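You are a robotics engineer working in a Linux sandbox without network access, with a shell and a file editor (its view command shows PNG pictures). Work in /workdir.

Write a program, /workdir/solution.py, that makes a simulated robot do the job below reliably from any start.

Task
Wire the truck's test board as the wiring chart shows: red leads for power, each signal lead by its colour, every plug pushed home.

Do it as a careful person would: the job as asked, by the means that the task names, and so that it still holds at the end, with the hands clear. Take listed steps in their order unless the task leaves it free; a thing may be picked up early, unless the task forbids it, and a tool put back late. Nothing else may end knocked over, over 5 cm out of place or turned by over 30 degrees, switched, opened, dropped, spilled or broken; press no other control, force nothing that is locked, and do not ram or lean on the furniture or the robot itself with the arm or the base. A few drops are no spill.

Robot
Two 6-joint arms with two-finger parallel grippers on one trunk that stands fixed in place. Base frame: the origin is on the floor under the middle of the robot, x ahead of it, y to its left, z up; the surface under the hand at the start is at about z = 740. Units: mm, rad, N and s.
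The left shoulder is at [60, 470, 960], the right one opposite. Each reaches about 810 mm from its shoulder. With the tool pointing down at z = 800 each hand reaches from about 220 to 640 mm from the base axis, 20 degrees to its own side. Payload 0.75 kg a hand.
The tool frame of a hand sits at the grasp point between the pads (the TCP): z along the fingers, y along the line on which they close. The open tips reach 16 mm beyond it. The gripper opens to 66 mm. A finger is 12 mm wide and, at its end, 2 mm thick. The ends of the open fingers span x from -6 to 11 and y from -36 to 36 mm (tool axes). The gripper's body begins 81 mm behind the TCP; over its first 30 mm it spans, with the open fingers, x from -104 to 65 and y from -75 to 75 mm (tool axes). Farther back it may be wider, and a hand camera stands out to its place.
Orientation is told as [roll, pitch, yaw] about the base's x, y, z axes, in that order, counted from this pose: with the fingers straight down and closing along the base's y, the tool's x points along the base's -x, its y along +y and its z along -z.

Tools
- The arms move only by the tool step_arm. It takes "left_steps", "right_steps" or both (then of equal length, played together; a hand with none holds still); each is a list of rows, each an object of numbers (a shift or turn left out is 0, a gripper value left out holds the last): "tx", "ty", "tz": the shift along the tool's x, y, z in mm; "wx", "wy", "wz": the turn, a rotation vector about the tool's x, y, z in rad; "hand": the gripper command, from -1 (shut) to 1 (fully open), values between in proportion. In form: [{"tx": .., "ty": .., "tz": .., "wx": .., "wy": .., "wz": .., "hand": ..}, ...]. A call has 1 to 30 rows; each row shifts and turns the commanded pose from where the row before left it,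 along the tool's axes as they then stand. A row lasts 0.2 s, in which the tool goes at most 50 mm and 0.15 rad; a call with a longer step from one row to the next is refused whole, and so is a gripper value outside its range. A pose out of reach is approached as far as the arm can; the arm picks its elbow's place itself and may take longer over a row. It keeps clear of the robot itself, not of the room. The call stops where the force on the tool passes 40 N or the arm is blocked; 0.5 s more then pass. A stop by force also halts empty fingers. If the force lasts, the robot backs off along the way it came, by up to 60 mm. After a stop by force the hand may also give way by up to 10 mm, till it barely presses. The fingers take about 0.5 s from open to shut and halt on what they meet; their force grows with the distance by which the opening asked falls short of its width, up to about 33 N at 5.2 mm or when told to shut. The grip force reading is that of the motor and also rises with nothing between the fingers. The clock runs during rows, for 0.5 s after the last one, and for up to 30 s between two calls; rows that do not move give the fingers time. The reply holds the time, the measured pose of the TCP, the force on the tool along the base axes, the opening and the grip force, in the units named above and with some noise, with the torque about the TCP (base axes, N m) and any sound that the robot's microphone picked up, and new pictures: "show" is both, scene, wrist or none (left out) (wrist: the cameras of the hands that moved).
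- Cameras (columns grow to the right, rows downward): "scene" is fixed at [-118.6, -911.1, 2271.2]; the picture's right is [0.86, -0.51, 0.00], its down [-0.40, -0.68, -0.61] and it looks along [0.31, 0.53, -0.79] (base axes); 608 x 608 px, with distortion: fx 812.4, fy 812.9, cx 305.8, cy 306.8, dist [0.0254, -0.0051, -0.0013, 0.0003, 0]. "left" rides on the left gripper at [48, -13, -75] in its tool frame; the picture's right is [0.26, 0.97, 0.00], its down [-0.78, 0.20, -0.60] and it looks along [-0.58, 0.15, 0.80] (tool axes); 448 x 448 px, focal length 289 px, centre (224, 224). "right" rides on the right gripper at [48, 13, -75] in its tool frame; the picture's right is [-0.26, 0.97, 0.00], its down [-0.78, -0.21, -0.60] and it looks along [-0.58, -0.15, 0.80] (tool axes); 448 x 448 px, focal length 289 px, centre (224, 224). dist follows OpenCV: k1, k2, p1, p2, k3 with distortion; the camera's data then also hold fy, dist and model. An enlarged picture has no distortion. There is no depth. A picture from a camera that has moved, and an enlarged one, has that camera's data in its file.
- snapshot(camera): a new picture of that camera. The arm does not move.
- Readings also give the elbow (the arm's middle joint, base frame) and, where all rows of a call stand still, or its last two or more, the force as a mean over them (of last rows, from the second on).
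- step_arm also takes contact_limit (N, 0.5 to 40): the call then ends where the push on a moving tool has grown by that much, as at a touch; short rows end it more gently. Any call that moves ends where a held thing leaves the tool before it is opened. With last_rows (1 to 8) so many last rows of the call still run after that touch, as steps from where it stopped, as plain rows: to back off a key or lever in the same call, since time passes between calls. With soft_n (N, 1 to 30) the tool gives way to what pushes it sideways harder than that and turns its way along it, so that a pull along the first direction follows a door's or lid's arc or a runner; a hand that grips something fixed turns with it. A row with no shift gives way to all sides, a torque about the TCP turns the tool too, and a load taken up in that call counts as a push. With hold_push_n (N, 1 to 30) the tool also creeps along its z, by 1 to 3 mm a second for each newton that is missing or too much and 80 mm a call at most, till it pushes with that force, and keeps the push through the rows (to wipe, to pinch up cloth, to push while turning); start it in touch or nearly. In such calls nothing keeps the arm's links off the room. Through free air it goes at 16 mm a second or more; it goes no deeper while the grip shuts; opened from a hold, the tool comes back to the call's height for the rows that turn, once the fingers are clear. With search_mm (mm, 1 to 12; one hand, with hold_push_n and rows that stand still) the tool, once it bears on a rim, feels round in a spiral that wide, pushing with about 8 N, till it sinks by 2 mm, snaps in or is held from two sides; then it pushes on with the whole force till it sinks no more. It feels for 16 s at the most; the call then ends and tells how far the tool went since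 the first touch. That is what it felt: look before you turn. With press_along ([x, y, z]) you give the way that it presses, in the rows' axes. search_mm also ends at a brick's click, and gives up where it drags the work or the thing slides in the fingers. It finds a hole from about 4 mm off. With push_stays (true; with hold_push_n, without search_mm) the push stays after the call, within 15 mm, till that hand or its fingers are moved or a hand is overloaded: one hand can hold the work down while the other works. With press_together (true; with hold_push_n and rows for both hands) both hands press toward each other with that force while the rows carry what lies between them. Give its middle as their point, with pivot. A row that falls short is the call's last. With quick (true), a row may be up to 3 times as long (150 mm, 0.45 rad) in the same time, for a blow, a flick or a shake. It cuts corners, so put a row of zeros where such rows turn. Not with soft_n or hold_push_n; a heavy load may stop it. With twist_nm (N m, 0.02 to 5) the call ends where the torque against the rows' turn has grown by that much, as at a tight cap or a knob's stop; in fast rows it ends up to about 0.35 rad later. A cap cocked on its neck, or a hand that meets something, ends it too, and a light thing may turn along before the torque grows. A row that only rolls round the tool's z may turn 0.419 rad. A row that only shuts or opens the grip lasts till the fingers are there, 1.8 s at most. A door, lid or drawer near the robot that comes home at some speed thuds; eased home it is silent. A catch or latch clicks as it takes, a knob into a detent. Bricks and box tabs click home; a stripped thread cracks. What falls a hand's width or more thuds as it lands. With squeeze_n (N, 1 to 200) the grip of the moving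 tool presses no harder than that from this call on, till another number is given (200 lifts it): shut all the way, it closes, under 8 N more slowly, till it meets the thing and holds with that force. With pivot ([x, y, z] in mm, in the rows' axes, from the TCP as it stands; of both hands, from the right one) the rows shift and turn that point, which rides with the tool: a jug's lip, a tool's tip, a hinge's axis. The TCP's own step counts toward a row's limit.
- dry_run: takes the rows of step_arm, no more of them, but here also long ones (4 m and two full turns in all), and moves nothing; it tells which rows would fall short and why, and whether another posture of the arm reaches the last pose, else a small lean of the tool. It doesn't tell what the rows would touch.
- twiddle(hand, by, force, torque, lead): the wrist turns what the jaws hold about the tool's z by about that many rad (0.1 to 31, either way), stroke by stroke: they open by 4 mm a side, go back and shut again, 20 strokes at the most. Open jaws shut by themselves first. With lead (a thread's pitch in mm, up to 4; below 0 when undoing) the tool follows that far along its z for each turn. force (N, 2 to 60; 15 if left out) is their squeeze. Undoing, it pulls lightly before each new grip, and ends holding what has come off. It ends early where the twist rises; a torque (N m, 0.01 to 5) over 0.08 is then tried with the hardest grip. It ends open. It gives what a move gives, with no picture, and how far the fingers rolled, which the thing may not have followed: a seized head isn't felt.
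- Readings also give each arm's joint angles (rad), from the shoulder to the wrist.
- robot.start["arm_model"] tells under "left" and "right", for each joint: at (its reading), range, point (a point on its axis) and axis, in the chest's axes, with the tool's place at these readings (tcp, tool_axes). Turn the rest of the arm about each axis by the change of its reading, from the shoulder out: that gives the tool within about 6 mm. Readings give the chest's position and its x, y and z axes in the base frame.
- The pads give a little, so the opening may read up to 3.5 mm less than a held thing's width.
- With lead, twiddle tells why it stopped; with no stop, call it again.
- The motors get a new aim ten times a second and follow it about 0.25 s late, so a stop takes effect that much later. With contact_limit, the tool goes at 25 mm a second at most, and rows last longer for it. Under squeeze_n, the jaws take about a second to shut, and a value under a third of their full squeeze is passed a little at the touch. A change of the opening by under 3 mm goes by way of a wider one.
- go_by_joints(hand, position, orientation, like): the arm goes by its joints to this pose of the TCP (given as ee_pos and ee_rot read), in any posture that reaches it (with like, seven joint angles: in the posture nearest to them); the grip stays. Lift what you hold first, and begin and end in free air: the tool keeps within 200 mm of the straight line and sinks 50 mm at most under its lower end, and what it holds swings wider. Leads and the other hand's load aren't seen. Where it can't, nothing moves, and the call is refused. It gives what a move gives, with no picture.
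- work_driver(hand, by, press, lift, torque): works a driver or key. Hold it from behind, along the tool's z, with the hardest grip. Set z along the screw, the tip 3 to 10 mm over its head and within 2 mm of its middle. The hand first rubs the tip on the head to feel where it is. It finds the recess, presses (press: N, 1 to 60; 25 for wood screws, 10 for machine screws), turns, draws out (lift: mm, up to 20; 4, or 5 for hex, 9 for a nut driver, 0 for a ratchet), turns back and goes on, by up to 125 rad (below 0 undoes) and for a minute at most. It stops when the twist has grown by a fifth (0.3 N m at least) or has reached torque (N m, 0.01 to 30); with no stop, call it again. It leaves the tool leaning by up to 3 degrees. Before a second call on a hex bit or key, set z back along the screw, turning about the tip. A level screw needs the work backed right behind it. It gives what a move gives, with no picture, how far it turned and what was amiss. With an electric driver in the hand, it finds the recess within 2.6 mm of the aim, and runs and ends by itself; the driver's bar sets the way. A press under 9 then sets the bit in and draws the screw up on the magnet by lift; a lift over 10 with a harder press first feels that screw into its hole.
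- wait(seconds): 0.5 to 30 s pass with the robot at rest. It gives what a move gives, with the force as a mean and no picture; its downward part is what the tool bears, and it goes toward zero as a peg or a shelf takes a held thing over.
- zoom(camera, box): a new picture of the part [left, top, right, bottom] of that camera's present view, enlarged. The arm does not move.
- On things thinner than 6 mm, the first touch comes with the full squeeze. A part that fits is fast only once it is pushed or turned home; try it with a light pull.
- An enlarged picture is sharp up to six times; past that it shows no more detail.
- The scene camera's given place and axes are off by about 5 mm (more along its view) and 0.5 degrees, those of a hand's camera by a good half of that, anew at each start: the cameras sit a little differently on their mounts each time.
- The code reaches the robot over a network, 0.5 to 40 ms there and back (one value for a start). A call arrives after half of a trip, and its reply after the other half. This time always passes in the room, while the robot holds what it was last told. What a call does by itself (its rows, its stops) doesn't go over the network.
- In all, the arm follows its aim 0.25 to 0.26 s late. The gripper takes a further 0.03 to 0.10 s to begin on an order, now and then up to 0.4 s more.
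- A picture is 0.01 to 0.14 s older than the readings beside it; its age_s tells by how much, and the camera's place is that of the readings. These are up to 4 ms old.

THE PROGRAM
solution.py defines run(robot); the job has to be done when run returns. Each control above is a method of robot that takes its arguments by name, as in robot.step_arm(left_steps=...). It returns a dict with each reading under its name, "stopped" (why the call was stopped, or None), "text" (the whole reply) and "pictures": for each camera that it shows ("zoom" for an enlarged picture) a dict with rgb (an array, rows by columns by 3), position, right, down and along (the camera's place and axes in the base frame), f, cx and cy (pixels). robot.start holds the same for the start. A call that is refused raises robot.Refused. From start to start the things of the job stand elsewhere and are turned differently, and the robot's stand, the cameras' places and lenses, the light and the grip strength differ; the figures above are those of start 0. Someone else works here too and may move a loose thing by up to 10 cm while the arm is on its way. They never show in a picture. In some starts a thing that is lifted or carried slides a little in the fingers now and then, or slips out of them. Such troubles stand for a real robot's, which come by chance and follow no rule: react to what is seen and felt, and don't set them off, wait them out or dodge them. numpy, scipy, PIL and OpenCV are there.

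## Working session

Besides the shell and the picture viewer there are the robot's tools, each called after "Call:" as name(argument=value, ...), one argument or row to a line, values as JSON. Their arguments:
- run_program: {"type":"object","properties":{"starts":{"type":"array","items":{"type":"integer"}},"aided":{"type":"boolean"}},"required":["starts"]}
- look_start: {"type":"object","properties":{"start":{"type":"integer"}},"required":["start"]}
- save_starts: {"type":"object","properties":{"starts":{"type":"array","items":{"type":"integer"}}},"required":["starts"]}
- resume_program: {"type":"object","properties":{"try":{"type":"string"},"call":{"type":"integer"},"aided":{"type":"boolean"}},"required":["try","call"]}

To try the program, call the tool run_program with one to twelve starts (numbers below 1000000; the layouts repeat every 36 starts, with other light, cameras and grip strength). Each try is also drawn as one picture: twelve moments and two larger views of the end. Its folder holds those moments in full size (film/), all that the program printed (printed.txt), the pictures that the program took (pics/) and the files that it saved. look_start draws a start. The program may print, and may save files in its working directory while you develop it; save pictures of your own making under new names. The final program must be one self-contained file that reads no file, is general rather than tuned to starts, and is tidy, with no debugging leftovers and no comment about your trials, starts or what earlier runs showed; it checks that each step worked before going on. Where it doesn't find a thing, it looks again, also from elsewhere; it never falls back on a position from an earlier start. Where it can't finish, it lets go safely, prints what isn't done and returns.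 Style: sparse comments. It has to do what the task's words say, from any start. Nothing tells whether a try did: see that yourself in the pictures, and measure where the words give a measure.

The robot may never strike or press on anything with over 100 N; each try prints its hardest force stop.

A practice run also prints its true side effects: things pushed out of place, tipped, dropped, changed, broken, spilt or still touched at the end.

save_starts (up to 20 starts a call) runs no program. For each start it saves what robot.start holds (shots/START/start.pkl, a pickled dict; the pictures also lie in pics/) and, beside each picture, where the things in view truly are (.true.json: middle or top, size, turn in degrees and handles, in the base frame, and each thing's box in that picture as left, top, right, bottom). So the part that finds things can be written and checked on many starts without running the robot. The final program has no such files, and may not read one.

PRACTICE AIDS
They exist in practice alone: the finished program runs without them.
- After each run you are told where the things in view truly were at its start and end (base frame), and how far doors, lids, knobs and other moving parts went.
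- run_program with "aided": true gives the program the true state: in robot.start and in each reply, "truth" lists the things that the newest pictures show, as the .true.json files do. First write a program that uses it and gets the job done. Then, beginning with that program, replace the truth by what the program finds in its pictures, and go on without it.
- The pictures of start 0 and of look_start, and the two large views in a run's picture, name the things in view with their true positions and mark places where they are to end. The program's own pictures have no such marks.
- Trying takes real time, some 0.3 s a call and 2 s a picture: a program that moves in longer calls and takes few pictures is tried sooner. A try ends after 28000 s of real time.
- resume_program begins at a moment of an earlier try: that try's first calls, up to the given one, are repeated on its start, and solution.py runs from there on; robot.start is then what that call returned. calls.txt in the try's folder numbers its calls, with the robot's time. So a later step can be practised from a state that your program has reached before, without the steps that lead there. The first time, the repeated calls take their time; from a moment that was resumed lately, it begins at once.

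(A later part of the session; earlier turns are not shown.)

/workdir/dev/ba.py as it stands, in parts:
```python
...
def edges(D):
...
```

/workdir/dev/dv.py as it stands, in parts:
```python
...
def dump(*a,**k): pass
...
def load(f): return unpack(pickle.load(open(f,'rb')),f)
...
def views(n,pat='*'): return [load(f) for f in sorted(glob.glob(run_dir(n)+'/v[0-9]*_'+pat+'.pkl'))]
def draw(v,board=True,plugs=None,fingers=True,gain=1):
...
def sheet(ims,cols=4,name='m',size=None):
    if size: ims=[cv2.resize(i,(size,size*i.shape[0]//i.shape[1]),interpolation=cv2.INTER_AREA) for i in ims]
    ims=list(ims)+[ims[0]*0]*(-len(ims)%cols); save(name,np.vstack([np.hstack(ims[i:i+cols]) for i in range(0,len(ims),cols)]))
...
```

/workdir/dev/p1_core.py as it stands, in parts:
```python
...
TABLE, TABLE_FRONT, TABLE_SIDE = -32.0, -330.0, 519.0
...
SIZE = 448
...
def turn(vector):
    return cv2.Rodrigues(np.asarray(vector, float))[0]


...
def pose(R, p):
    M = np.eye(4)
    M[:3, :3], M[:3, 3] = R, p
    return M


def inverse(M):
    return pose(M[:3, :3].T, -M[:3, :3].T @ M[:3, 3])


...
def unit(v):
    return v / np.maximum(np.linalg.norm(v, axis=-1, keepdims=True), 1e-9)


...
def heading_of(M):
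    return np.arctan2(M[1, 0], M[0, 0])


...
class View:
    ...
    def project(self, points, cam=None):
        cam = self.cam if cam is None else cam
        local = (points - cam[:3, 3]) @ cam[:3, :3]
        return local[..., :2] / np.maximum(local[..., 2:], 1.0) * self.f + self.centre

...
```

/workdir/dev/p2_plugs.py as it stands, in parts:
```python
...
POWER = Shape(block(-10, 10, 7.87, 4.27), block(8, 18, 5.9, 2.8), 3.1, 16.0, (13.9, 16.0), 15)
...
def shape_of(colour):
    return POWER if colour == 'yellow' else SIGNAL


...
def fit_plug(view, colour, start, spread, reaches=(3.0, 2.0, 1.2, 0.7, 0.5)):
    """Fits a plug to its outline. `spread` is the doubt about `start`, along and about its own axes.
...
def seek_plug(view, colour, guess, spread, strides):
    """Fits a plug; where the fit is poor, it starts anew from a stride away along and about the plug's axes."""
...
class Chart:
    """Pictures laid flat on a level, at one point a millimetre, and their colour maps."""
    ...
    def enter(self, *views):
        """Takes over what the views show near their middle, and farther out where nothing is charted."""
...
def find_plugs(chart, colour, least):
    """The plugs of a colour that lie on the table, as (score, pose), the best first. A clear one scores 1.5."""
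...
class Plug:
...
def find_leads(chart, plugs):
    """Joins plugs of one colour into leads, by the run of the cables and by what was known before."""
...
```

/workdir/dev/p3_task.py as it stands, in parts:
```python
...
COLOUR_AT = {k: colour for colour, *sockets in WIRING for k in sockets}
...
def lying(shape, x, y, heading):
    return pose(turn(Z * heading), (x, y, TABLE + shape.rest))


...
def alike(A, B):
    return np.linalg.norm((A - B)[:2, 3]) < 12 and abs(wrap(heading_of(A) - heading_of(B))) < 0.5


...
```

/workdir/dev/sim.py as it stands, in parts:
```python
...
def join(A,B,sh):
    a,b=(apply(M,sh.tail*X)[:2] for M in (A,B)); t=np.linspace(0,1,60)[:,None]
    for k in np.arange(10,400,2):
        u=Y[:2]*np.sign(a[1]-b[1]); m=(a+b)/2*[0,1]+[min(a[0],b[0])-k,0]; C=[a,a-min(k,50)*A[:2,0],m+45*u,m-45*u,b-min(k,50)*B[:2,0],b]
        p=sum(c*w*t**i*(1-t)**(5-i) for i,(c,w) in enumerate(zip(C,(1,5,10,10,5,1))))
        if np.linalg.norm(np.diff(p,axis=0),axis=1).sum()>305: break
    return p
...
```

View /workdir/out/m.png

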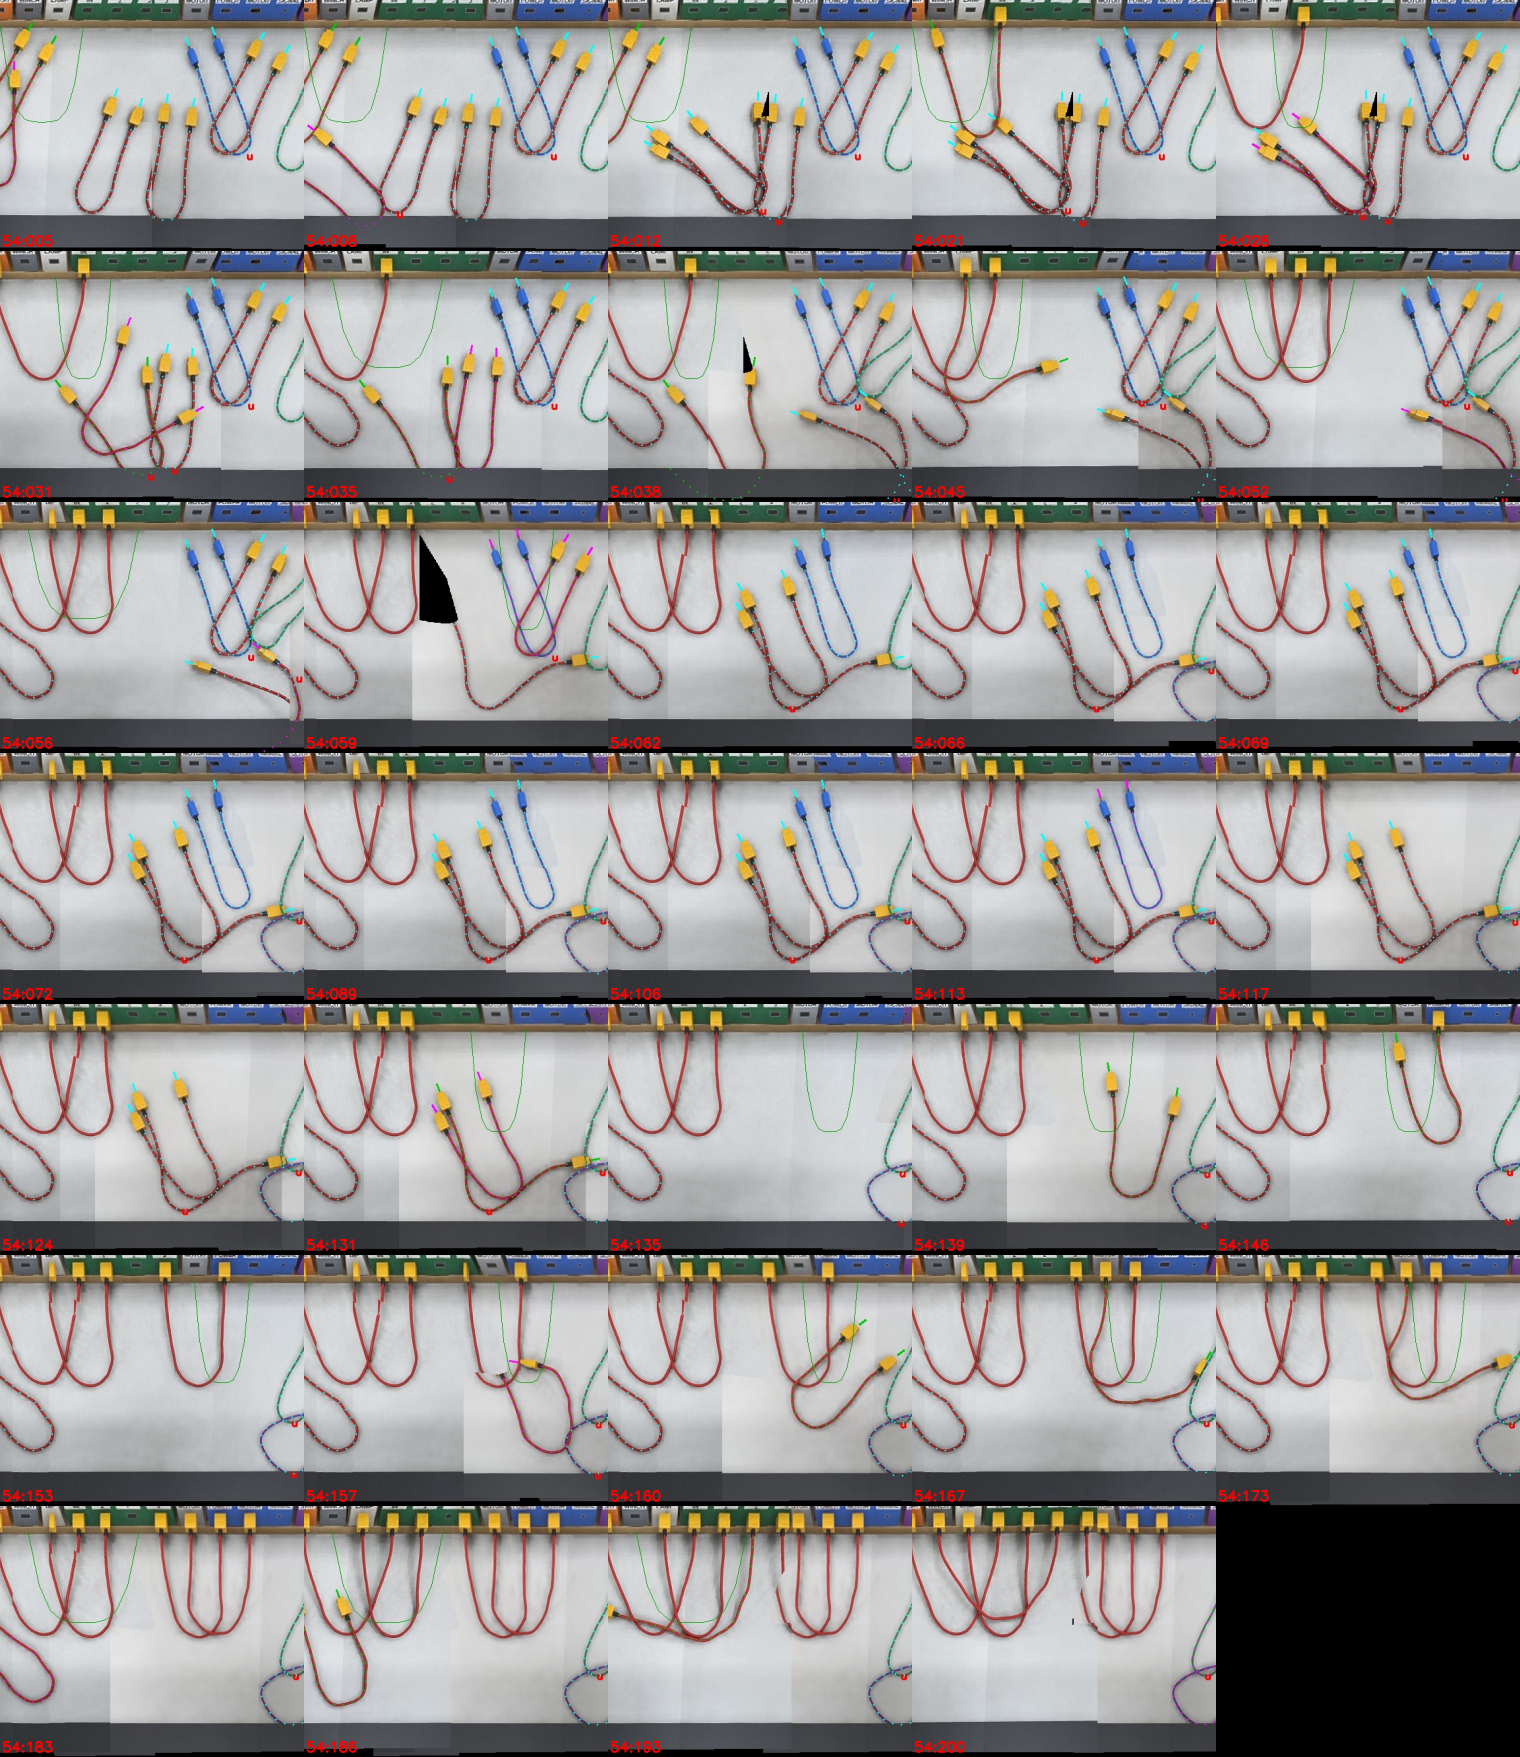

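```bash
cd /workdir; cat > dev/w15.py <<'E'
import sys,re
exec(open('/workdir/dev/dv.py').read().split("if __name__")[0])
cv2.setNumThreads(1)
out=[]
for d in sorted(sum([glob.glob('/workdir/runs/%s'%a) for a in sys.argv[2:]],[])):
    L=open(d+'/notes.txt').read().split('\n'); shifts={}
    states=[int(l.split()[1][1:]) for l in L if ' leads ' in l]
    for i,l in enumerate(L):
        m=re.search(r'v(\d+) PLAN shift (\w+) \[(.*?)\] for (\w+) (\d+) \d+ \(\'(\w+)\', (\d+)\) to \[(.*?)\]',l)
        if m:
            rest=' '.join(itertools.takewhile(lambda x:' leads ' not in x,L[i:])); t=re.search(r'tilt (\S+)',rest)
            if ' laid ' in rest and 'HEARD' not in rest: shifts[int(m[1])]=dict(run=d[-11:],v=int(m[1]),col=m[2],end=np.array(m[3].split(),float),arm=m[6],step=int(m[7]),spot=np.array(m[8].split(),float),tilt=float(t[1]))
    ch=Chart((-170,0),(210,540),TABLE+5); files={int(f.split('/')[-1][1:5]):f for f in glob.glob(d+'/v*_survey.pkl')}; pend=None; home=[]
    def stock(col):
        n=sum(COLOUR_AT[k]==col and k not in home for k in COLOUR_AT)
        pl=[Plug(col,M) for _,M in find_plugs(ch,col,0.75)[:n]]
        return pl,(find_leads(ch,pl) if pl else [])
    for n in sorted(list(files)+states):
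        if n in files:
            v=load(files[n]); home=v.home; ch.enter(*v.all); continue
        if pend:
            pl,_=stock(pend['col']); new=[p for p in pl if not any(alike(p.pose,q) for q in pend['others'])]
            pend['after']=[inverse(lying(shape_of(pend['col']),*pend['spot']))@p.pose for p in new]; out.append(pend); pend=None
        if n in shifts:
            s=shifts[n]; pl,leads=stock(s['col'])
            if not leads: continue
            lead=min(leads,key=lambda l:np.linalg.norm(l.path[[0,-1]]-s['end'],axis=1).min())
            flip=np.linalg.norm(lead.path[0]-s['end'])<np.linalg.norm(lead.path[-1]-s['end'])
            s.update(path=lead.path[::-1] if flip else lead.path,before=[p.pose for p in lead.plugs],others=[p.pose for p in pl if p not in lead.plugs]); pend=s
    print(d,len(out),flush=True)
pickle.dump(out,open('/workdir/out/w15_%s.pkl'%sys.argv[1],'wb'))
E
(OMP_NUM_THREADS=1 python3 dev/w15.py a '028_*' '022_*' > out/w15a.log 2>&1 &) ; time OMP_NUM_THREADS=1 python3 dev/w15.py b '027_*' '026_*' > out/w15b.log 2>&1; tail -2 out/w15a.log out/w15b.log
```

```text
real	0m0.591s
user	0m0.375s
sys	0m0.083s
tail: option used in invalid context -- 2
```

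```bash
cd /workdir; tail -n 4 out/w15b.log; grep -n "sys.argv\|__name__" dev/dv.py
```

```text
  File "/workdir/dev/w15.py", line 12, in <module>
    if ' laid ' in rest and 'HEARD' not in rest: shifts[int(m[1])]=dict(run=d[-11:],v=int(m[1]),col=m[2],end=np.array(m[3].split(),float),arm=m[6],step=int(m[7]),spot=np.array(m[8].split(),float),tilt=float(t[1]))
                                                                                                                                                                                                               ~^^^
TypeError: 'NoneType' object is not subscriptable
51:if __name__=='__main__':
52:    args=[a for a in sys.argv[1:] if a not in ('raw','top')]; raw='raw' in sys.argv
54:    if 'top' in sys.argv:
```

```bash
cd /workdir; sed -i "s/tilt=float(t\[1\]))/tilt=float(t[1]) if t else 0.)/" dev/w15.py; (OMP_NUM_THREADS=1 python3 dev/w15.py a '028_*' '022_*' > out/w15a.log 2>&1 &) ; time OMP_NUM_THREADS=1 python3 dev/w15.py b '027_*' '026_*' > out/w15b.log 2>&1; tail -n 2 out/w15a.log; tail -n 2 out/w15b.log
```

```text
/workdir/runs/028_start34 183
/workdir/runs/028_start35 191
/workdir/runs/027_start28 222
/workdir/runs/027_start29 226
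real	7m25.112s
user	6m53.810s
sys	0m2.349s
```

```bash
cd /workdir; sleep 100; tail -n 1 out/w15a.log; cat > dev/w16.py <<'E'
import sys,re
exec(open('/workdir/dev/dv.py').read().split("if __name__")[0])
S=sum([pickle.load(open(f,'rb')) for f in glob.glob('/workdir/out/w15_*.pkl')],[])
for pw in (True,False):
    R=[s for s in S if (s['col']=='yellow')==pw]; print('power' if pw else 'signal',len(R),collections.Counter(len(s['after']) for s in R))
    R=[s for s in R if len(s['after'])==2 and len(s['before'])==2]
    for s in R:
        a=sorted(s['after'],key=lambda M:-M[1,3]); s['xy']=np.array([M[:2,3] for M in a]); s['h']=np.array([heading_of(M) for M in a])
        s['spread']=s['xy'][0,1]-s['xy'][1,1]; s['was']=np.linalg.norm((s['before'][0]-s['before'][1])[:2,3])
        p=s['path']; al=unit(np.gradient(p,axis=0)); ang=np.unwrap(np.arctan2(al[:,1],al[:,0])); k=s['step']
        s['bend']=abs(ang[min(k+30,len(ang)-1)]-ang[max(k-30,0)])
        s['miss']=np.abs(s['xy']-[[0,22],[0,-22]]).max()
    def table(name,key,edges):
        print(' by',name)
        for lo,hi in zip(edges,edges[1:]):
            G=[s for s in R if lo<=key(s)<hi]
            if G: print('   %5.1f-%5.1f n=%3d spread'%(lo,hi,len(G)),np.percentile([s['spread'] for s in G],[10,50,90]).round(),'mid y',np.percentile([s['xy'][:,1].mean() for s in G],[10,50,90]).round(),'x',np.percentile([s['xy'][:,0] for s in G],[10,50,90]).round(),'|h|',np.percentile([abs(s['h']) for s in G],[50,90]).round(1))
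    table('off',lambda s:abs(s['step']-154),[0,5,15,25,35,55,200])
    table('was',lambda s:s['was'],[0,50,70,100,140,400])
    table('bend',lambda s:s['bend'],[0,.5,1,1.5,2,2.5,9])
    table('tilt',lambda s:abs(s['tilt']),[0,.05,.12,1])
    table('heading',lambda s:abs(s['spot'][2]),[0,.1,.4,.7,1,2])
E
python3 dev/w16.py
```

```text
/workdir/runs/028_start50 226
power 90 Counter({2: 88, 3: 1, 1: 1})
 by off
     0.0-  5.0 n= 63 spread [59. 69. 74.] mid y [-17.   1.  14.] x [-26.  -6.   0.] |h| [0.1 0.6]
     5.0- 15.0 n=  9 spread [49. 67. 80.] mid y [-24.  16.  26.] x [-41. -24.  -6.] |h| [0.2 0.3]
    15.0- 25.0 n=  8 spread [ 65.  74. 106.] mid y [-41.  23.  31.] x [-64. -45. -14.] |h| [0.2 0.7]
    25.0- 35.0 n=  5 spread [53. 58. 72.] mid y [-14.  45.  59.] x [-75. -39. -13.] |h| [0.4 0.9]
    55.0-200.0 n=  2 spread [108. 116. 123.] mid y [-24.   1.  26.] x [-142.  -77.  -11.] |h| [0.8 1.2]
 by was
     0.0- 50.0 n= 36 spread [53. 67. 76.] mid y [-24.   5.  29.] x [-32.  -7.   1.] |h| [0.1 0.5]
    50.0- 70.0 n= 24 spread [62. 71. 90.] mid y [-16.  -0.  11.] x [-34.  -7.  -1.] |h| [0.1 0.6]
    70.0-100.0 n= 19 spread [56. 71. 77.] mid y [-3. 10. 30.] x [-55. -10.   0.] |h| [0.1 0.4]
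   100.0-140.0 n=  6 spread [ 62.  69. 100.] mid y [-26. -19.  -8.] x [-40. -28. -20.] |h| [0.6 0.9]
   140.0-400.0 n=  2 spread [ 74.  88. 103.] mid y [-2. 14. 29.] x [-103.  -27.  -20.] |h| [0.7 0.9]
 by bend
     0.0-  0.5 n=  2 spread [108. 116. 123.] mid y [-24.   1.  26.] x [-142.  -77.  -11.] |h| [0.8 1.2]
     1.0-  1.5 n=  2 spread [ 62.  87. 113.] mid y [-37.  -1.  36.] x [-92. -49. -21.] |h| [0.3 0.5]
     1.5-  2.0 n= 28 spread [55. 69. 76.] mid y [-11.   6.  30.] x [-58. -14.  -0.] |h| [0.2 0.7]
     2.0-  2.5 n= 50 spread [61. 70. 77.] mid y [-15.   4.  22.] x [-31.  -6.   0.] |h| [0.1 0.6]
     2.5-  9.0 n=  5 spread [57. 63. 67.] mid y [-24. -18. -14.] x [-29. -20.  -4.] |h| [0.6 0.7]
 by tilt
     0.0-  0.1 n= 84 spread [56. 69. 77.] mid y [-21.   3.  28.] x [-41. -10.   0.] |h| [0.1 0.7]
     0.1-  0.1 n=  1 spread [77. 77. 77.] mid y [24. 24. 24.] x [-37. -23. -10.] |h| [0. 0.]
     0.1-  1.0 n=  2 spread [64. 68. 71.] mid y [-9.  5. 18.] x [-13.  -5.  -1.] |h| [0.1 0.2]
 by heading
     0.0-  0.1 n= 23 spread [59. 68. 74.] mid y [-21.  -2.  10.] x [-37.  -6.   0.] |h| [0.2 0.4]
     0.1-  0.4 n= 30 spread [54. 67. 77.] mid y [-22.  -3.  22.] x [-34. -12.   1.] |h| [0.2 0.7]
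     0.4-  0.7 n= 10 spread [64. 68. 95.] mid y [-11.  10.  36.] x [-35. -11.  -1.] |h| [0.1 0.6]
     0.7-  1.0 n= 17 spread [61. 70. 85.] mid y [-0. 11. 30.] x [-57.  -8.   0.] |h| [0.  0.4]
     1.0-  2.0 n=  7 spread [70. 73. 75.] mid y [ 6. 21. 30.] x [-57. -11.  -3.] |h| [0.2 0.2]
signal 136 Counter({2: 134, 1: 2})
 by off
     0.0-  5.0 n= 94 spread [26. 40. 53.] mid y [-13.   1.  11.] x [-46.  -9.  14.] |h| [0.3 0.9]
     5.0- 15.0 n= 13 spread [20. 38. 47.] mid y [-9.  4. 11.] x [-72. -39.  -4.] |h| [0.5 1. ]
    15.0- 25.0 n=  6 spread [14. 25. 38.] mid y [-6.  5. 23.] x [-90. -65. -21.] |h| [0.5 1. ]
    25.0- 35.0 n=  8 spread [ 9. 19. 42.] mid y [-11.   0.   5.] x [-100.  -44.    8.] |h| [0.4 0.8]
    35.0- 55.0 n=  9 spread [11. 35. 74.] mid y [-20.   1.   9.] x [-112.  -48.    7.] |h| [0.4 1.1]
    55.0-200.0 n=  3 spread [32. 41. 48.] mid y [-3.  1. 10.] x [-125.  -79.  -21.] |h| [0.9 2.3]
 by was
     0.0- 50.0 n=104 spread [18. 38. 52.] mid y [-13.   2.  12.] x [-65. -12.  14.] |h| [0.3 0.9]
    50.0- 70.0 n= 16 spread [29. 41. 66.] mid y [-6.  1.  9.] x [-75. -32.  13.] |h| [0.3 1.2]
    70.0-100.0 n=  9 spread [15. 27. 37.] mid y [-13.   3.  11.] x [-80. -32.   9.] |h| [0.5 0.9]
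   100.0-140.0 n=  2 spread [40. 41. 42.] mid y [-6. -1.  4.] x [-109.  -42.  -27.] |h| [1.  1.5]
   140.0-400.0 n=  2 spread [48. 49. 50.] mid y [-4. -2.  0.] x [-52. -20.  -3.] |h| [0.5 0.9]
 by bend
     0.0-  0.5 n=  4 spread [43. 55. 67.] mid y [-237.   -3.   -1.] x [-91. -68. 106.] |h| [0.5 1.5]
     0.5-  1.0 n=  9 spread [18. 34. 42.] mid y [-49.   1.   7.] x [-93. -32. -13.] |h| [0.5 1.1]
     1.0-  1.5 n= 15 spread [10. 30. 49.] mid y [-6.  2. 11.] x [-90. -45.   6.] |h| [0.4 1.4]
     1.5-  2.0 n= 13 spread [17. 35. 46.] mid y [-14.   4.  10.] x [-88. -49.   5.] |h| [0.4 1.4]
     2.0-  2.5 n= 29 spread [24. 42. 51.] mid y [-12.   1.   9.] x [-58. -20.  10.] |h| [0.3 0.9]
     2.5-  9.0 n= 63 spread [22. 40. 53.] mid y [-10.   2.  12.] x [-39.   2.  14.] |h| [0.3 0.7]
 by tilt
     0.0-  0.1 n=127 spread [19. 39. 52.] mid y [-12.   2.  11.] x [-72. -16.  14.] |h| [0.3 1. ]
     0.1-  0.1 n=  3 spread [28. 44. 50.] mid y [-20. -12.   0.] x [-55. -18.  15.] |h| [0.3 0.7]
     0.1-  1.0 n=  3 spread [34. 34. 57.] mid y [-3. -3. 26.] x [-46. -39. -24.] |h| [0.6 0.8]
 by heading
     0.0-  0.1 n= 41 spread [18. 40. 54.] mid y [-9.  2. 10.] x [-66. -14.  14.] |h| [0.3 0.7]
     0.1-  0.4 n= 46 spread [20. 37. 50.] mid y [-14.  -0.   9.] x [-75. -15.  12.] |h| [0.4 1.3]
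     0.4-  0.7 n= 25 spread [26. 43. 58.] mid y [-23.   0.  12.] x [-52.  -5.  14.] |h| [0.3 1. ]
     0.7-  1.0 n= 15 spread [21. 35. 50.] mid y [-7.  4. 24.] x [-82. -38.  11.] |h| [0.4 0.8]
     1.0-  2.0 n=  6 spread [14. 31. 47.] mid y [-7.  4. 10.] x [-84. -27. -13.] |h| [0.3 0.9]
```

```bash
cd /workdir; sleep 120; tail -n 1 out/w15a.log; ls out/w15*.pkl; cat >> dev/w16.py <<'E'
    if pw:
        for s in sorted(R,key=lambda s:-s['miss'])[:34]: print(s['run'],s['v'],s['arm'][0],s['step'],'bend %.1f was %.0f'%(s['bend'],s['was']),s['spot'],s['xy'].round().ravel(),s['h'].round(1),'tilt',s['tilt'],'pinch x %.0f'%s['path'][s['step'],0])
E
python3 dev/w16.py | grep -v "^ \{3\}.*n=" | grep -v "^ by" | cut -c1-170;  python3 dev/w16.py | head -8
```

```text
/workdir/runs/028_start64 256
out/w15_a.pkl
out/w15_b.pkl
power 212 Counter({2: 191, 3: 10, 4: 6, 1: 5})
028_start32 307 l 214 bend 0.3 was 216 [-220.    20.    -1.2] [-213.   21.   -4.   -9.] [-2.6  0.2] tilt 0.03 pinch x -257
028_start32 361 r 244 bend 0.5 was 186 [-100.    40.     0.3] [-30. 223. -68.  31.] [ 0.4 -2. ] tilt 0.0 pinch x -227
028_start32 300 l 104 bend 1.4 was 152 [-180.    20.    -1.2] [-155.  114.    0.    6.] [1.4 0.3] tilt 0.06 pinch x -249
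022_start10 241 l 224 bend 0.3 was 164 [-170.  190.    0.] [-154.   70.  -12.  -34.] [1.6 0.7] tilt 0.0 pinch x -308
027_start21 155 r 224 bend 0.2 was 106 [-170.   -10.     0.9] [  -8.   32. -146.  -93.] [-0.4 -1.2] tilt -0.04 pinch x -292
028_start32 354 l 94 bend 1.3 was 70 [-150.   200.     0.9] [   4.   62. -141.  -53.] [-0.2 -2.8] tilt -0.01 pinch x -255
028_start32 47 l 194 bend 1.2 was 108 [-160.   410.     0.9] [ -10.  -10. -139. -108.] [-0.2 -2.3] tilt -0.07 pinch x -268
027_start21 190 l 224 bend 0.2 was 186 [-130.    20.    -0.6] [-134.   85.  -20.  -21.] [0.9 0.6] tilt 0.0 pinch x -290
028_start32 297 l 104 bend 1.1 was 148 [-180.    40.    -1.2] [-119.   96.    1.    2.] [1.  0.2] tilt 0.1 pinch x -274
028_start32 294 l 114 bend 1.4 was 76 [-170.    30.    -0.9] [-108.  106.   -7.   -2.] [0.9 0.2] tilt 0.05 pinch x -252
026_start13 214 r 174 bend 1.4 was 66 [-110.   160.     0.3] [ -36.   13. -104. -106.] [ 0.6 -0.1] tilt 0.0 pinch x -273
028_start54 35 r 214 bend 0.5 was 42 [-220.   110.     1.2] [-13. -11. -98. -68.] [ 0.  -0.3] tilt -0.02 pinch x -251
028_start32 5 l 154 bend 2.4 was 43 [-120.   150.     0.3] [ 76.  10.  89. -36.] [-0.1 -0.1] tilt 0.0 pinch x -194
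026_start16 53 l 184 bend 2.2 was 60 [-110.  200.    0.] [-84.  88. -16.  16.] [1.4 0.9] tilt 0.0 pinch x -289
022_start10 207 l 134 bend 1.5 was 82 [-150.  190.    0.] [-36.  26. -74. -64.] [-0.3  0. ] tilt 0.0 pinch x -229
026_start19 93 l 124 bend 1.5 was 41 [-160.   200.    -0.6] [-74.  90. -14.  39.] [0.6 0.4] tilt 0.0 pinch x -197
022_start10 204 l 174 bend 1.4 was 64 [-80.  160.    0.6] [-23.   6. -71. -61.] [-0.4  0.1] tilt 0.0 pinch x -315
027_start21 140 l 124 bend 1.5 was 84 [-220.   -50.    -1.2] [-70.  68. -14.  -3.] [0.2 0.2] tilt 0.0 pinch x -282
028_start32 335 l 184 bend 1.3 was 58 [-120.   440.     0.6] [-25.  13. -67. -44.] [-0.6 -0.1] tilt -0.09 pinch x -262
027_start24 161 l 134 bend 1.9 was 74 [-160.   200.    -0.9] [-66.  58. -18. -16.] [0.4 0.2] tilt 0.04 pinch x -286
028_start32 14 l 174 bend 2.1 was 41 [-170.   220.     0.9] [ -4.   5. -63. -88.] [-0.  -0.6] tilt -0.04 pinch x -255
/022_start0 54 l 134 bend 1.6 was 42 [-200.   160.    -0.6] [-66.  64. -24. -14.] [0.4 0.1] tilt 0.0 pinch x -168
028_start54 135 r 124 bend 1.6 was 80 [-80.  100.    0.3] [ -1.  -2. -65. -82.] [-0.1 -0.5] tilt -0.03 pinch x -242
/022_start1 88 l 124 bend 1.6 was 42 [-180.   140.    -0.3] [-63.  68. -18.  11.] [0.5 0.3] tilt 0.0 pinch x -294
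026_start21 103 l 124 bend 1.5 was 77 [-200.   -20.    -0.9] [-62.  73. -15.  17.] [0.4 0.2] tilt 0.0 pinch x -305
026_start13 249 l 134 bend 2.0 was 62 [-120.   160.     0.3] [-62.  63. -26. -38.] [1.1 0.7] tilt 0.0 pinch x -275
026_start21 43 l 124 bend 1.7 was 44 [-110.  190.    0.] [ -6. -16. -62. -74.] [-0.2 -0.5] tilt 0.0 pinch x -297
028_start34 36 l 184 bend 1.7 was 42 [-210.   250.     1.2] [ -8. -29. -60. -73.] [-0.2 -0.3] tilt -0.01 pinch x -309
027_start21 152 l 174 bend 1.7 was 66 [-190.   -30.    -0.9] [-58.  74. -16. -23.] [0.2 0. ] tilt 0.0 pinch x -272
027_start21 143 l 174 bend 1.8 was 91 [-220.   -50.    -1.2] [-58.  66. -14.  -8.] [0.2 0.2] tilt 0.04 pinch x -298
027_start12 64 l 174 bend 2.0 was 42 [-80.  410.    0.3] [ -9.  -8. -57. -70.] [-0.1 -0.5] tilt -0.01 pinch x -322
028_start54 5 l 134 bend 2.2 was 40 [-220.   450.     1.2] [-11. -11. -56. -76.] [-0.2 -0.3] tilt -0.05 pinch x -233
026_start21 100 l 174 bend 2.1 was 45 [-200.   -30.    -0.9] [-54.  71. -15.   4.] [0.4 0.2] tilt 0.0 pinch x -288
027_start21 146 l 134 bend 1.8 was 86 [-220.   -50.    -1.2] [-53.  62. -15. -11.] [0.2 0.2] tilt 0.0 pinch x -289
signal 270 Counter({2: 268, 1: 2})
power 212 Counter({2: 191, 3: 10, 4: 6, 1: 5})
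 by off
     0.0-  5.0 n=129 spread [59. 68. 76.] mid y [-12.   1.  14.] x [-18.  -6.   0.] |h| [0.  0.5]
     5.0- 15.0 n= 21 spread [65. 68. 84.] mid y [-21.   5.  23.] x [-35. -22.  -7.] |h| [0.1 0.3]
    15.0- 25.0 n= 17 spread [64. 73. 99.] mid y [-42. -19.  27.] x [-66. -39. -10.] |h| [0.2 0.5]
    25.0- 35.0 n=  9 spread [50. 57. 74.] mid y [-46.  32.  54.] x [-71. -43.  -7.] |h| [0.4 0.7]
    35.0- 55.0 n=  4 spread [ 95. 103. 108.] mid y [-27.  50.  58.] x [-144.  -59.    0.] |h| [0.6 1.7]
    55.0-200.0 n=  7 spread [ 46. 106. 152.] mid y [-34.   6.  70.] x [-152.  -49.   -5.] |h| [0.6 2.5]Exception ignored on flushing sys.stdout:
BrokenPipeError: [Errno 32] Broken pipe
```

```bash
cd /workdir; cat > dev/w17.py <<'E'
import sys,re
exec(open('/workdir/dev/dv.py').read().split("if __name__")[0])
def upended(view, M):
    eye = view.cam[:3, 3]
    place = eye + (M[:3, 3] - eye) * (TABLE + 8 - eye[2]) / (M[2, 3] - eye[2])
    guess = pose(turn(Z * heading_of(M)) @ turn(X * np.pi / 2), place)
    return seek_plug(view, 'yellow', guess, (3, 1, 3, 0.2, 0.15, 0.1), (5, 0, 4, 0, 0, 0))
ims=[]; R=[]
for run in sys.argv[1:]:
    for v in views(run,'hover')+views(run,'gone'):
        col,M0=v.plugs[0]
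        if col!='yellow' or M0[2,3]>-15: continue
        ch=Chart(M0[:2,3],(65,65),TABLE+POWER.rest).enter(v)
        found=[M for _,M in find_plugs(ch,col,0.55) if np.linalg.norm((M-M0)[:2,3])<24]
        if not found: print(run,v.file[-15:],'none'); continue
        M,s=fit_plug(v,col,found[0],(3,3,0.7,0.15,0.1,0.2)); E,e=upended(v,found[0])
        R.append((s,e))
        if s<0.72 or e>s-.1:
            print(run,v.file[-15:],'flat %.2f edge %.2f'%(s,e),E[:3,3].round(1),'%.0f'%np.degrees(heading_of(E)),'up %.2f'%E[2,1])
            im=draw(v,False,[(col,E if e>s else M)],False); u=SIZE-1-v.project(E[:3,3]); ims.append(cv2.resize(cv2.getRectSubPix(im,(80,80),tuple(u)),(160,160),interpolation=cv2.INTER_CUBIC))
print(len(R),np.percentile([s for s,e in R if s>e],[1,10,50]),np.percentile([e-s for s,e in R if s>e],[50,90,99]))
sheet(ims,10)
E
python3 dev/w17.py 28:32 28:54 28:30 28:34 27:28 27:12 28:38 27:21 27:24; python3 - <<'E'
import glob,cv2,numpy as np
for d in sorted(glob.glob('/workdir/runs/028_*')):
    a=[]
    for f in sorted(glob.glob(d+'/c*.jpg')):
        im=cv2.imread(f); a.append(int(cv2.erode(np.uint8(im[55:340,60:1020].max(2)<8),np.ones((3,3))).sum()))
    a=np.array(a); print(d[-7:],len(a),(a>150).sum(),(a>400).sum(),(a>1000).sum(),end=' | ')
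E
```

```text
28:32 v0073_hover.pkl flat 0.37 edge 0.63 [-147.3  241.3  -22.6] -127 up 0.98
28:32 v0080_hover.pkl flat 0.36 edge 0.76 [-147.6  241.1  -22.5] -122 up 0.96
28:32 v0086_hover.pkl flat 0.37 edge 0.76 [-151.5  242.6  -24.8] -129 up 0.97
28:32 v0092_hover.pkl flat 0.31 edge 0.84 [-152.4  243.6  -24.5] -128 up 0.96
28:32 v0098_hover.pkl flat 0.25 edge 0.79 [-151.3  246.4  -24.2] -129 up 0.96
28:32 v0102_hover.pkl flat 0.37 edge 0.76 [-151.5  246.7  -23.8] -129 up 0.96
28:32 v0108_hover.pkl flat 0.34 edge 0.79 [-151.2  249.2  -23. ] -130 up 0.96
28:32 v0114_hover.pkl flat 0.39 edge 0.76 [-152.2  252.1  -24.5] -137 up 0.97
28:32 v0120_hover.pkl flat 0.39 edge 0.70 [-152.9  251.8  -24.7] -136 up 0.97
28:32 v0126_hover.pkl flat 0.48 edge 0.79 [-157.3  251.9  -25.6] -138 up 0.96
28:32 v0132_hover.pkl flat 0.28 edge 0.74 [-152.2  252.6  -24.7] -128 up 0.95
28:32 v0138_hover.pkl flat 0.38 edge 0.61 [-150.1  254.3  -25.3] -126 up 0.98
28:32 v0153_hover.pkl flat 0.35 edge 0.62 [-145.3  256.9  -25. ] -124 up 0.99
28:32 v0340_hover.pkl flat 0.34 edge 0.66 [-173.5  143.9  -26. ] 177 up 1.00
28:32 v0344_hover.pkl flat 0.24 edge 0.81 [-172.6  138.6  -25.5] 178 up 1.00
28:32 v0365_hover.pkl flat 0.38 edge 0.88 [-178.6   51.7  -24.1] -89 up 0.97
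28:32 v0371_hover.pkl flat 0.35 edge 0.76 [-180.5   53.4  -22.3] -88 up 0.96
28:32 v0375_hover.pkl flat 0.31 edge 0.83 [-181.5   52.7  -23.7] -89 up 0.96
28:32 v0381_hover.pkl flat 0.30 edge 0.90 [-177.6   58.8  -24.4] -88 up 0.95
28:32 /v0077_gone.pkl flat 0.38 edge 0.72 [-149.3  238.5  -24.1] -127 up 0.97
28:32 /v0144_gone.pkl flat 0.30 edge 0.67 [-145.7  254.8  -25.5] -121 up 0.94
28:32 /v0147_gone.pkl flat 0.29 edge 0.58 [-146.5  255.7  -25.5] -122 up 0.95
28:32 /v0150_gone.pkl flat 0.29 edge 0.71 [-146.7  255.   -25.8] -121 up 0.94
28:54 v0168_hover.pkl flat 0.29 edge 0.52 [-140.9  -33.4  -23.5] -29 up 0.99
28:54 v0174_hover.pkl flat 0.53 edge 0.41 [-123.4  -34.8  -23.9] -41 up 0.93
28:34 v0088_hover.pkl flat 0.70 edge 0.71 [-121.3  205.4  -27.2] -64 up 0.83
27:28 v0148_hover.pkl flat 0.36 edge 0.16 [-13.4 226.1 -23.9] -40 up 0.98
27:28 v0177_hover.pkl flat 0.51 edge 0.24 [-148.6   54.5  -25.1] -99 up 0.99
27:28 v0213_hover.pkl flat 0.72 edge 0.59 [-216.3  323.7  -26.3] 104 up 0.82
127 [0.51 0.89 0.94] [-0.31 -0.24 -0.13]
start30 39 4 2 0 | start31 29 0 0 0 | start32 75 14 12 7 | start33 31 9 9 3 | start34 34 0 0 0 | start35 30 0 0 0 | start37 27 2 1 0 | start38 34 1 1 0 | start44 31 0 0 0 | start50 31 6 1 0 | start54 44 3 2 2 | start64 32 1 0 0 | 
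```

View /workdir/out/m.png

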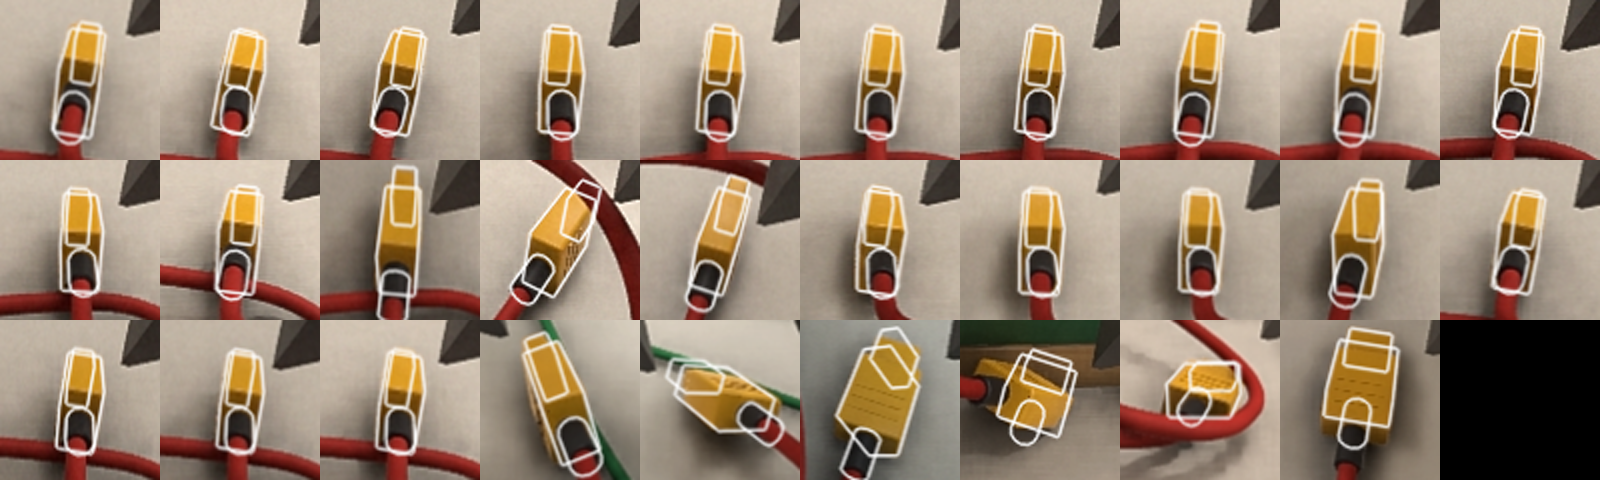

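```bash
cd /workdir; cp -r dev dev_bak_028; cat >> dev/w16.py <<'E'
    ok=[]
    for s in R:
        p=s['path']; k=s['step']; al=unit(np.gradient(p,axis=0))[k]; to=p[[0,-1]].mean(0)-p[k]; skew=np.sign(al[0]*to[1]-al[1]*to[0])*(154-k)
        if abs(skew)>=20: ok.append(np.sign(skew)==(1 if s['xy'][0,0]<s['xy'][1,0] else -1))
    print('SIGN',np.mean(ok),len(ok))
E
python3 dev/w16.py | grep SIGN; cat dev/sim.py
```

```text
SIGN 1.0 37
SIGN 0.9245283018867925 53
"""idealised planner run: sim.py s,s,.. [v]"""
import sys,time,types; sys.path.insert(0,'/workdir/dev')
from dv import *
src=open('/workdir/dev/dbg.py').read(); _count=[0]; _clock=[0]; exec(src[src.index('def chart_picture'):src.index('def dump_state')])
RGB={'red':(.78,.2,.19),'yellow':(1.05,.8,.18),'orange':(1.,.52,.23),'green':(.22,.6,.37),'blue':(.24,.42,.87),'purple':(.55,.27,.72),'black':(.2,.2,.21)}
def render(ch,world):
    S=4; im=np.ones((ch.grid.shape[0]*S,ch.grid.shape[1]*S,3),np.float32)*.95
    px=lambda P: np.round(((np.asarray(P)[...,:2]-ch.grid[0,0,:2])[...,::-1]+.4)*S).astype(np.int32)
    for col,poses,path in world:
        c=np.array(RGB[cable_of(col)]); w=17 if col=='yellow' else 13
        cv2.polylines(im,[px(path)],False,tuple(c*.6),w); cv2.polylines(im,[px(path)],False,tuple(c),w-7)
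        for M in poses:
            sh=shape_of(col)
            if M[2,3]>-5: continue
            for solid,cc in zip(sh.solids[::-1],(RGB['black'],RGB[col] if sh is POWER else (.7,.7,.7),RGB[col])): cv2.fillConvexPoly(im,cv2.convexHull(px(apply(M,solid))),cc)
    ch.even[:]=cv2.resize(im,ch.grid.shape[1::-1],interpolation=cv2.INTER_AREA); ch.eyes[:]=ch.grid+1e5*Z; ch.enter()
def join(A,B,sh):
    a,b=(apply(M,sh.tail*X)[:2] for M in (A,B)); t=np.linspace(0,1,60)[:,None]
    for k in np.arange(10,400,2):
        u=Y[:2]*np.sign(a[1]-b[1]); m=(a+b)/2*[0,1]+[min(a[0],b[0])-k,0]; C=[a,a-min(k,50)*A[:2,0],m+45*u,m-45*u,b-min(k,50)*B[:2,0],b]
        p=sum(c*w*t**i*(1-t)**(5-i) for i,(c,w) in enumerate(zip(C,(1,5,10,10,5,1))))
        if np.linalg.norm(np.diff(p,axis=0),axis=1).sum()>305: break
    return p
def u_shape(sh,x,y,h):
    F=pose(turn(Z*h),(x,y,TABLE+sh.rest)); t=np.linspace(-np.pi/2,np.pi/2,15)
    P=np.vstack([[sh.tail,-22,0],np.c_[-139-22*np.cos(t),22*np.sin(t),0*t],[sh.tail,22,0]])
    return [F@pose(np.eye(3),(0,s,0)) for s in (-22,22)],apply(F,P)[:,:2]
rng=np.random.default_rng(0); verbose='v' in sys.argv
for s in sys.argv[1].split(','):
    rob=types.SimpleNamespace(start=pickle.load(open('/workdir/shots/%s/start.pkl'%s,'rb'))); cal=Calibration(); arms=[Arm(rob,n,cal) for n in ('left','right')]
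    P=Planner(arms); fs=select("22:"+s,"survey")[:4]
    for f in fs: v=load(f); P.chart.enter(*v.all)
    cal.state[:3]=v.board[:3,3]; cal.state[3]=heading_of(v.board)
    if 'near' in sys.argv: cal.state[0]=483
    if 'far' in sys.argv: cal.state[0]=583
    t0=time.time(); P.take_stock(); log=[]; ims=[]; T=np.zeros(3)
    L=list(P.leads); world=[]
    while L:
        l=next((l for l in L if not any(l in o.riders for o in L)),L[0]); L.remove(l); world.append([l.colour,[p.pose for p in l.plugs],l.path])
    log.append('(%d/%d r%d)'%(len(P.loose),len(P.leads),sum(len(l.riders) for l in P.leads)))
    for n in range(60):
        t=time.time(); g=P.choose(); T[0]+=time.time()-t; _count[0]=n
        if g is None: break
        if not g.lead.loose: ims.append(chart_picture(P,g)); log.append('LOST'); verbose=True; break
        P.idle+=1; tr=P.trouble(g.lead,g.plug,g.socket)
        if P.idle>6: print([(l.colour,len(l.plugs),l.cost,[(p.clutter,P.plan(p.pose,g.socket).cost) for p in l.loose]) for l in [g.lead]],[w.cost for w in P.ways[g.socket]]); verbose=True; break
        if g.movers:
            ims.append(chart_picture(P,g))
            lead=min(g.movers,key=lambda lead:(len(lead.riders&g.movers),lead is g.lead,lead.line[:,0].mean())); P.restless+=lead is g.lead
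            t=time.time(); r=P.plan_shift(lead,g) if lead.socket is None else P.plan_move(g.plug,g); T[1]+=time.time()-t
            if r and lead.socket is not None: r=r[0],np.r_[r[1][:2,3],heading_of(r[1])]
        else: lead=g.lead
        w=min(world,key=lambda w:min(np.linalg.norm(M[:2,3]-lead.loose[0].pose[:2,3]) for M in w[1])); world=[o for o in world if o is not w]+[w]
        if g.movers:
            if r is None and 'dbg' in sys.argv: print([(round(p.cost,1),p.arm.name,int(p.step),round(p.yaw,1)) for p in P.pinches(lead)[:8]],P.spots(lead,g)[:3]); [print(p.arm.joints_for(h),p.arm.strain(h)) for p in P.pinches(lead)[:2] for u,d in [carriage(lead,p,P.spots(lead,g)[0][1])] for h in (u[0],u[-1],d[0],d[-1])]; sys.exit()
            if r is None: log.append('NOSHIFT'); P.attempt(lead.path[0]); continue
            pinch,spot=r; log.append('%s%s%s'%(lead.colour[:3],'*' if lead is g.lead else '','' if lead.socket is None else 'H')+('[%.0f]'%P.last if P.last>12 else ''))
            q=spot+rng.normal(size=3)*[5,8,.05]
            if lead.socket is None: w[1],w[2]=u_shape(lead.shape,*q)
            else: w[1]=[lead.plugs[0].pose,trailing(lying(lead.shape,*q),lead.socket)]; w[2]=join(*w[1],lead.shape)
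        else:
            plug=g.plug; k=int(np.argmin([np.linalg.norm(M[:2,3]-plug.pose[:2,3]) for M in w[1]]))
            if g.lead.socket is None: w[1][1-k]=trailing(w[1][1-k],g.socket)
            w[1][k]=plug.pose=seat(plug.shape,g.socket); plug.socket=g.socket; P.home[g.socket]=plug; w[2]=join(*w[1],plug.shape); P.idle=P.restless=0
            log.append(str(g.socket)+('<%.0f>'%tr if tr>5 else ''))
        render(P.chart,world); t=time.time(); P.take_stock(); T[2]+=time.time()-t
    print(s,'x%.0f'%cal.state[0],'home',len(P.home),'shifts',n-len(P.home),T.round(),' '.join(log),flush=True)
    if verbose: sheet(ims[:15],3,size=600)
```

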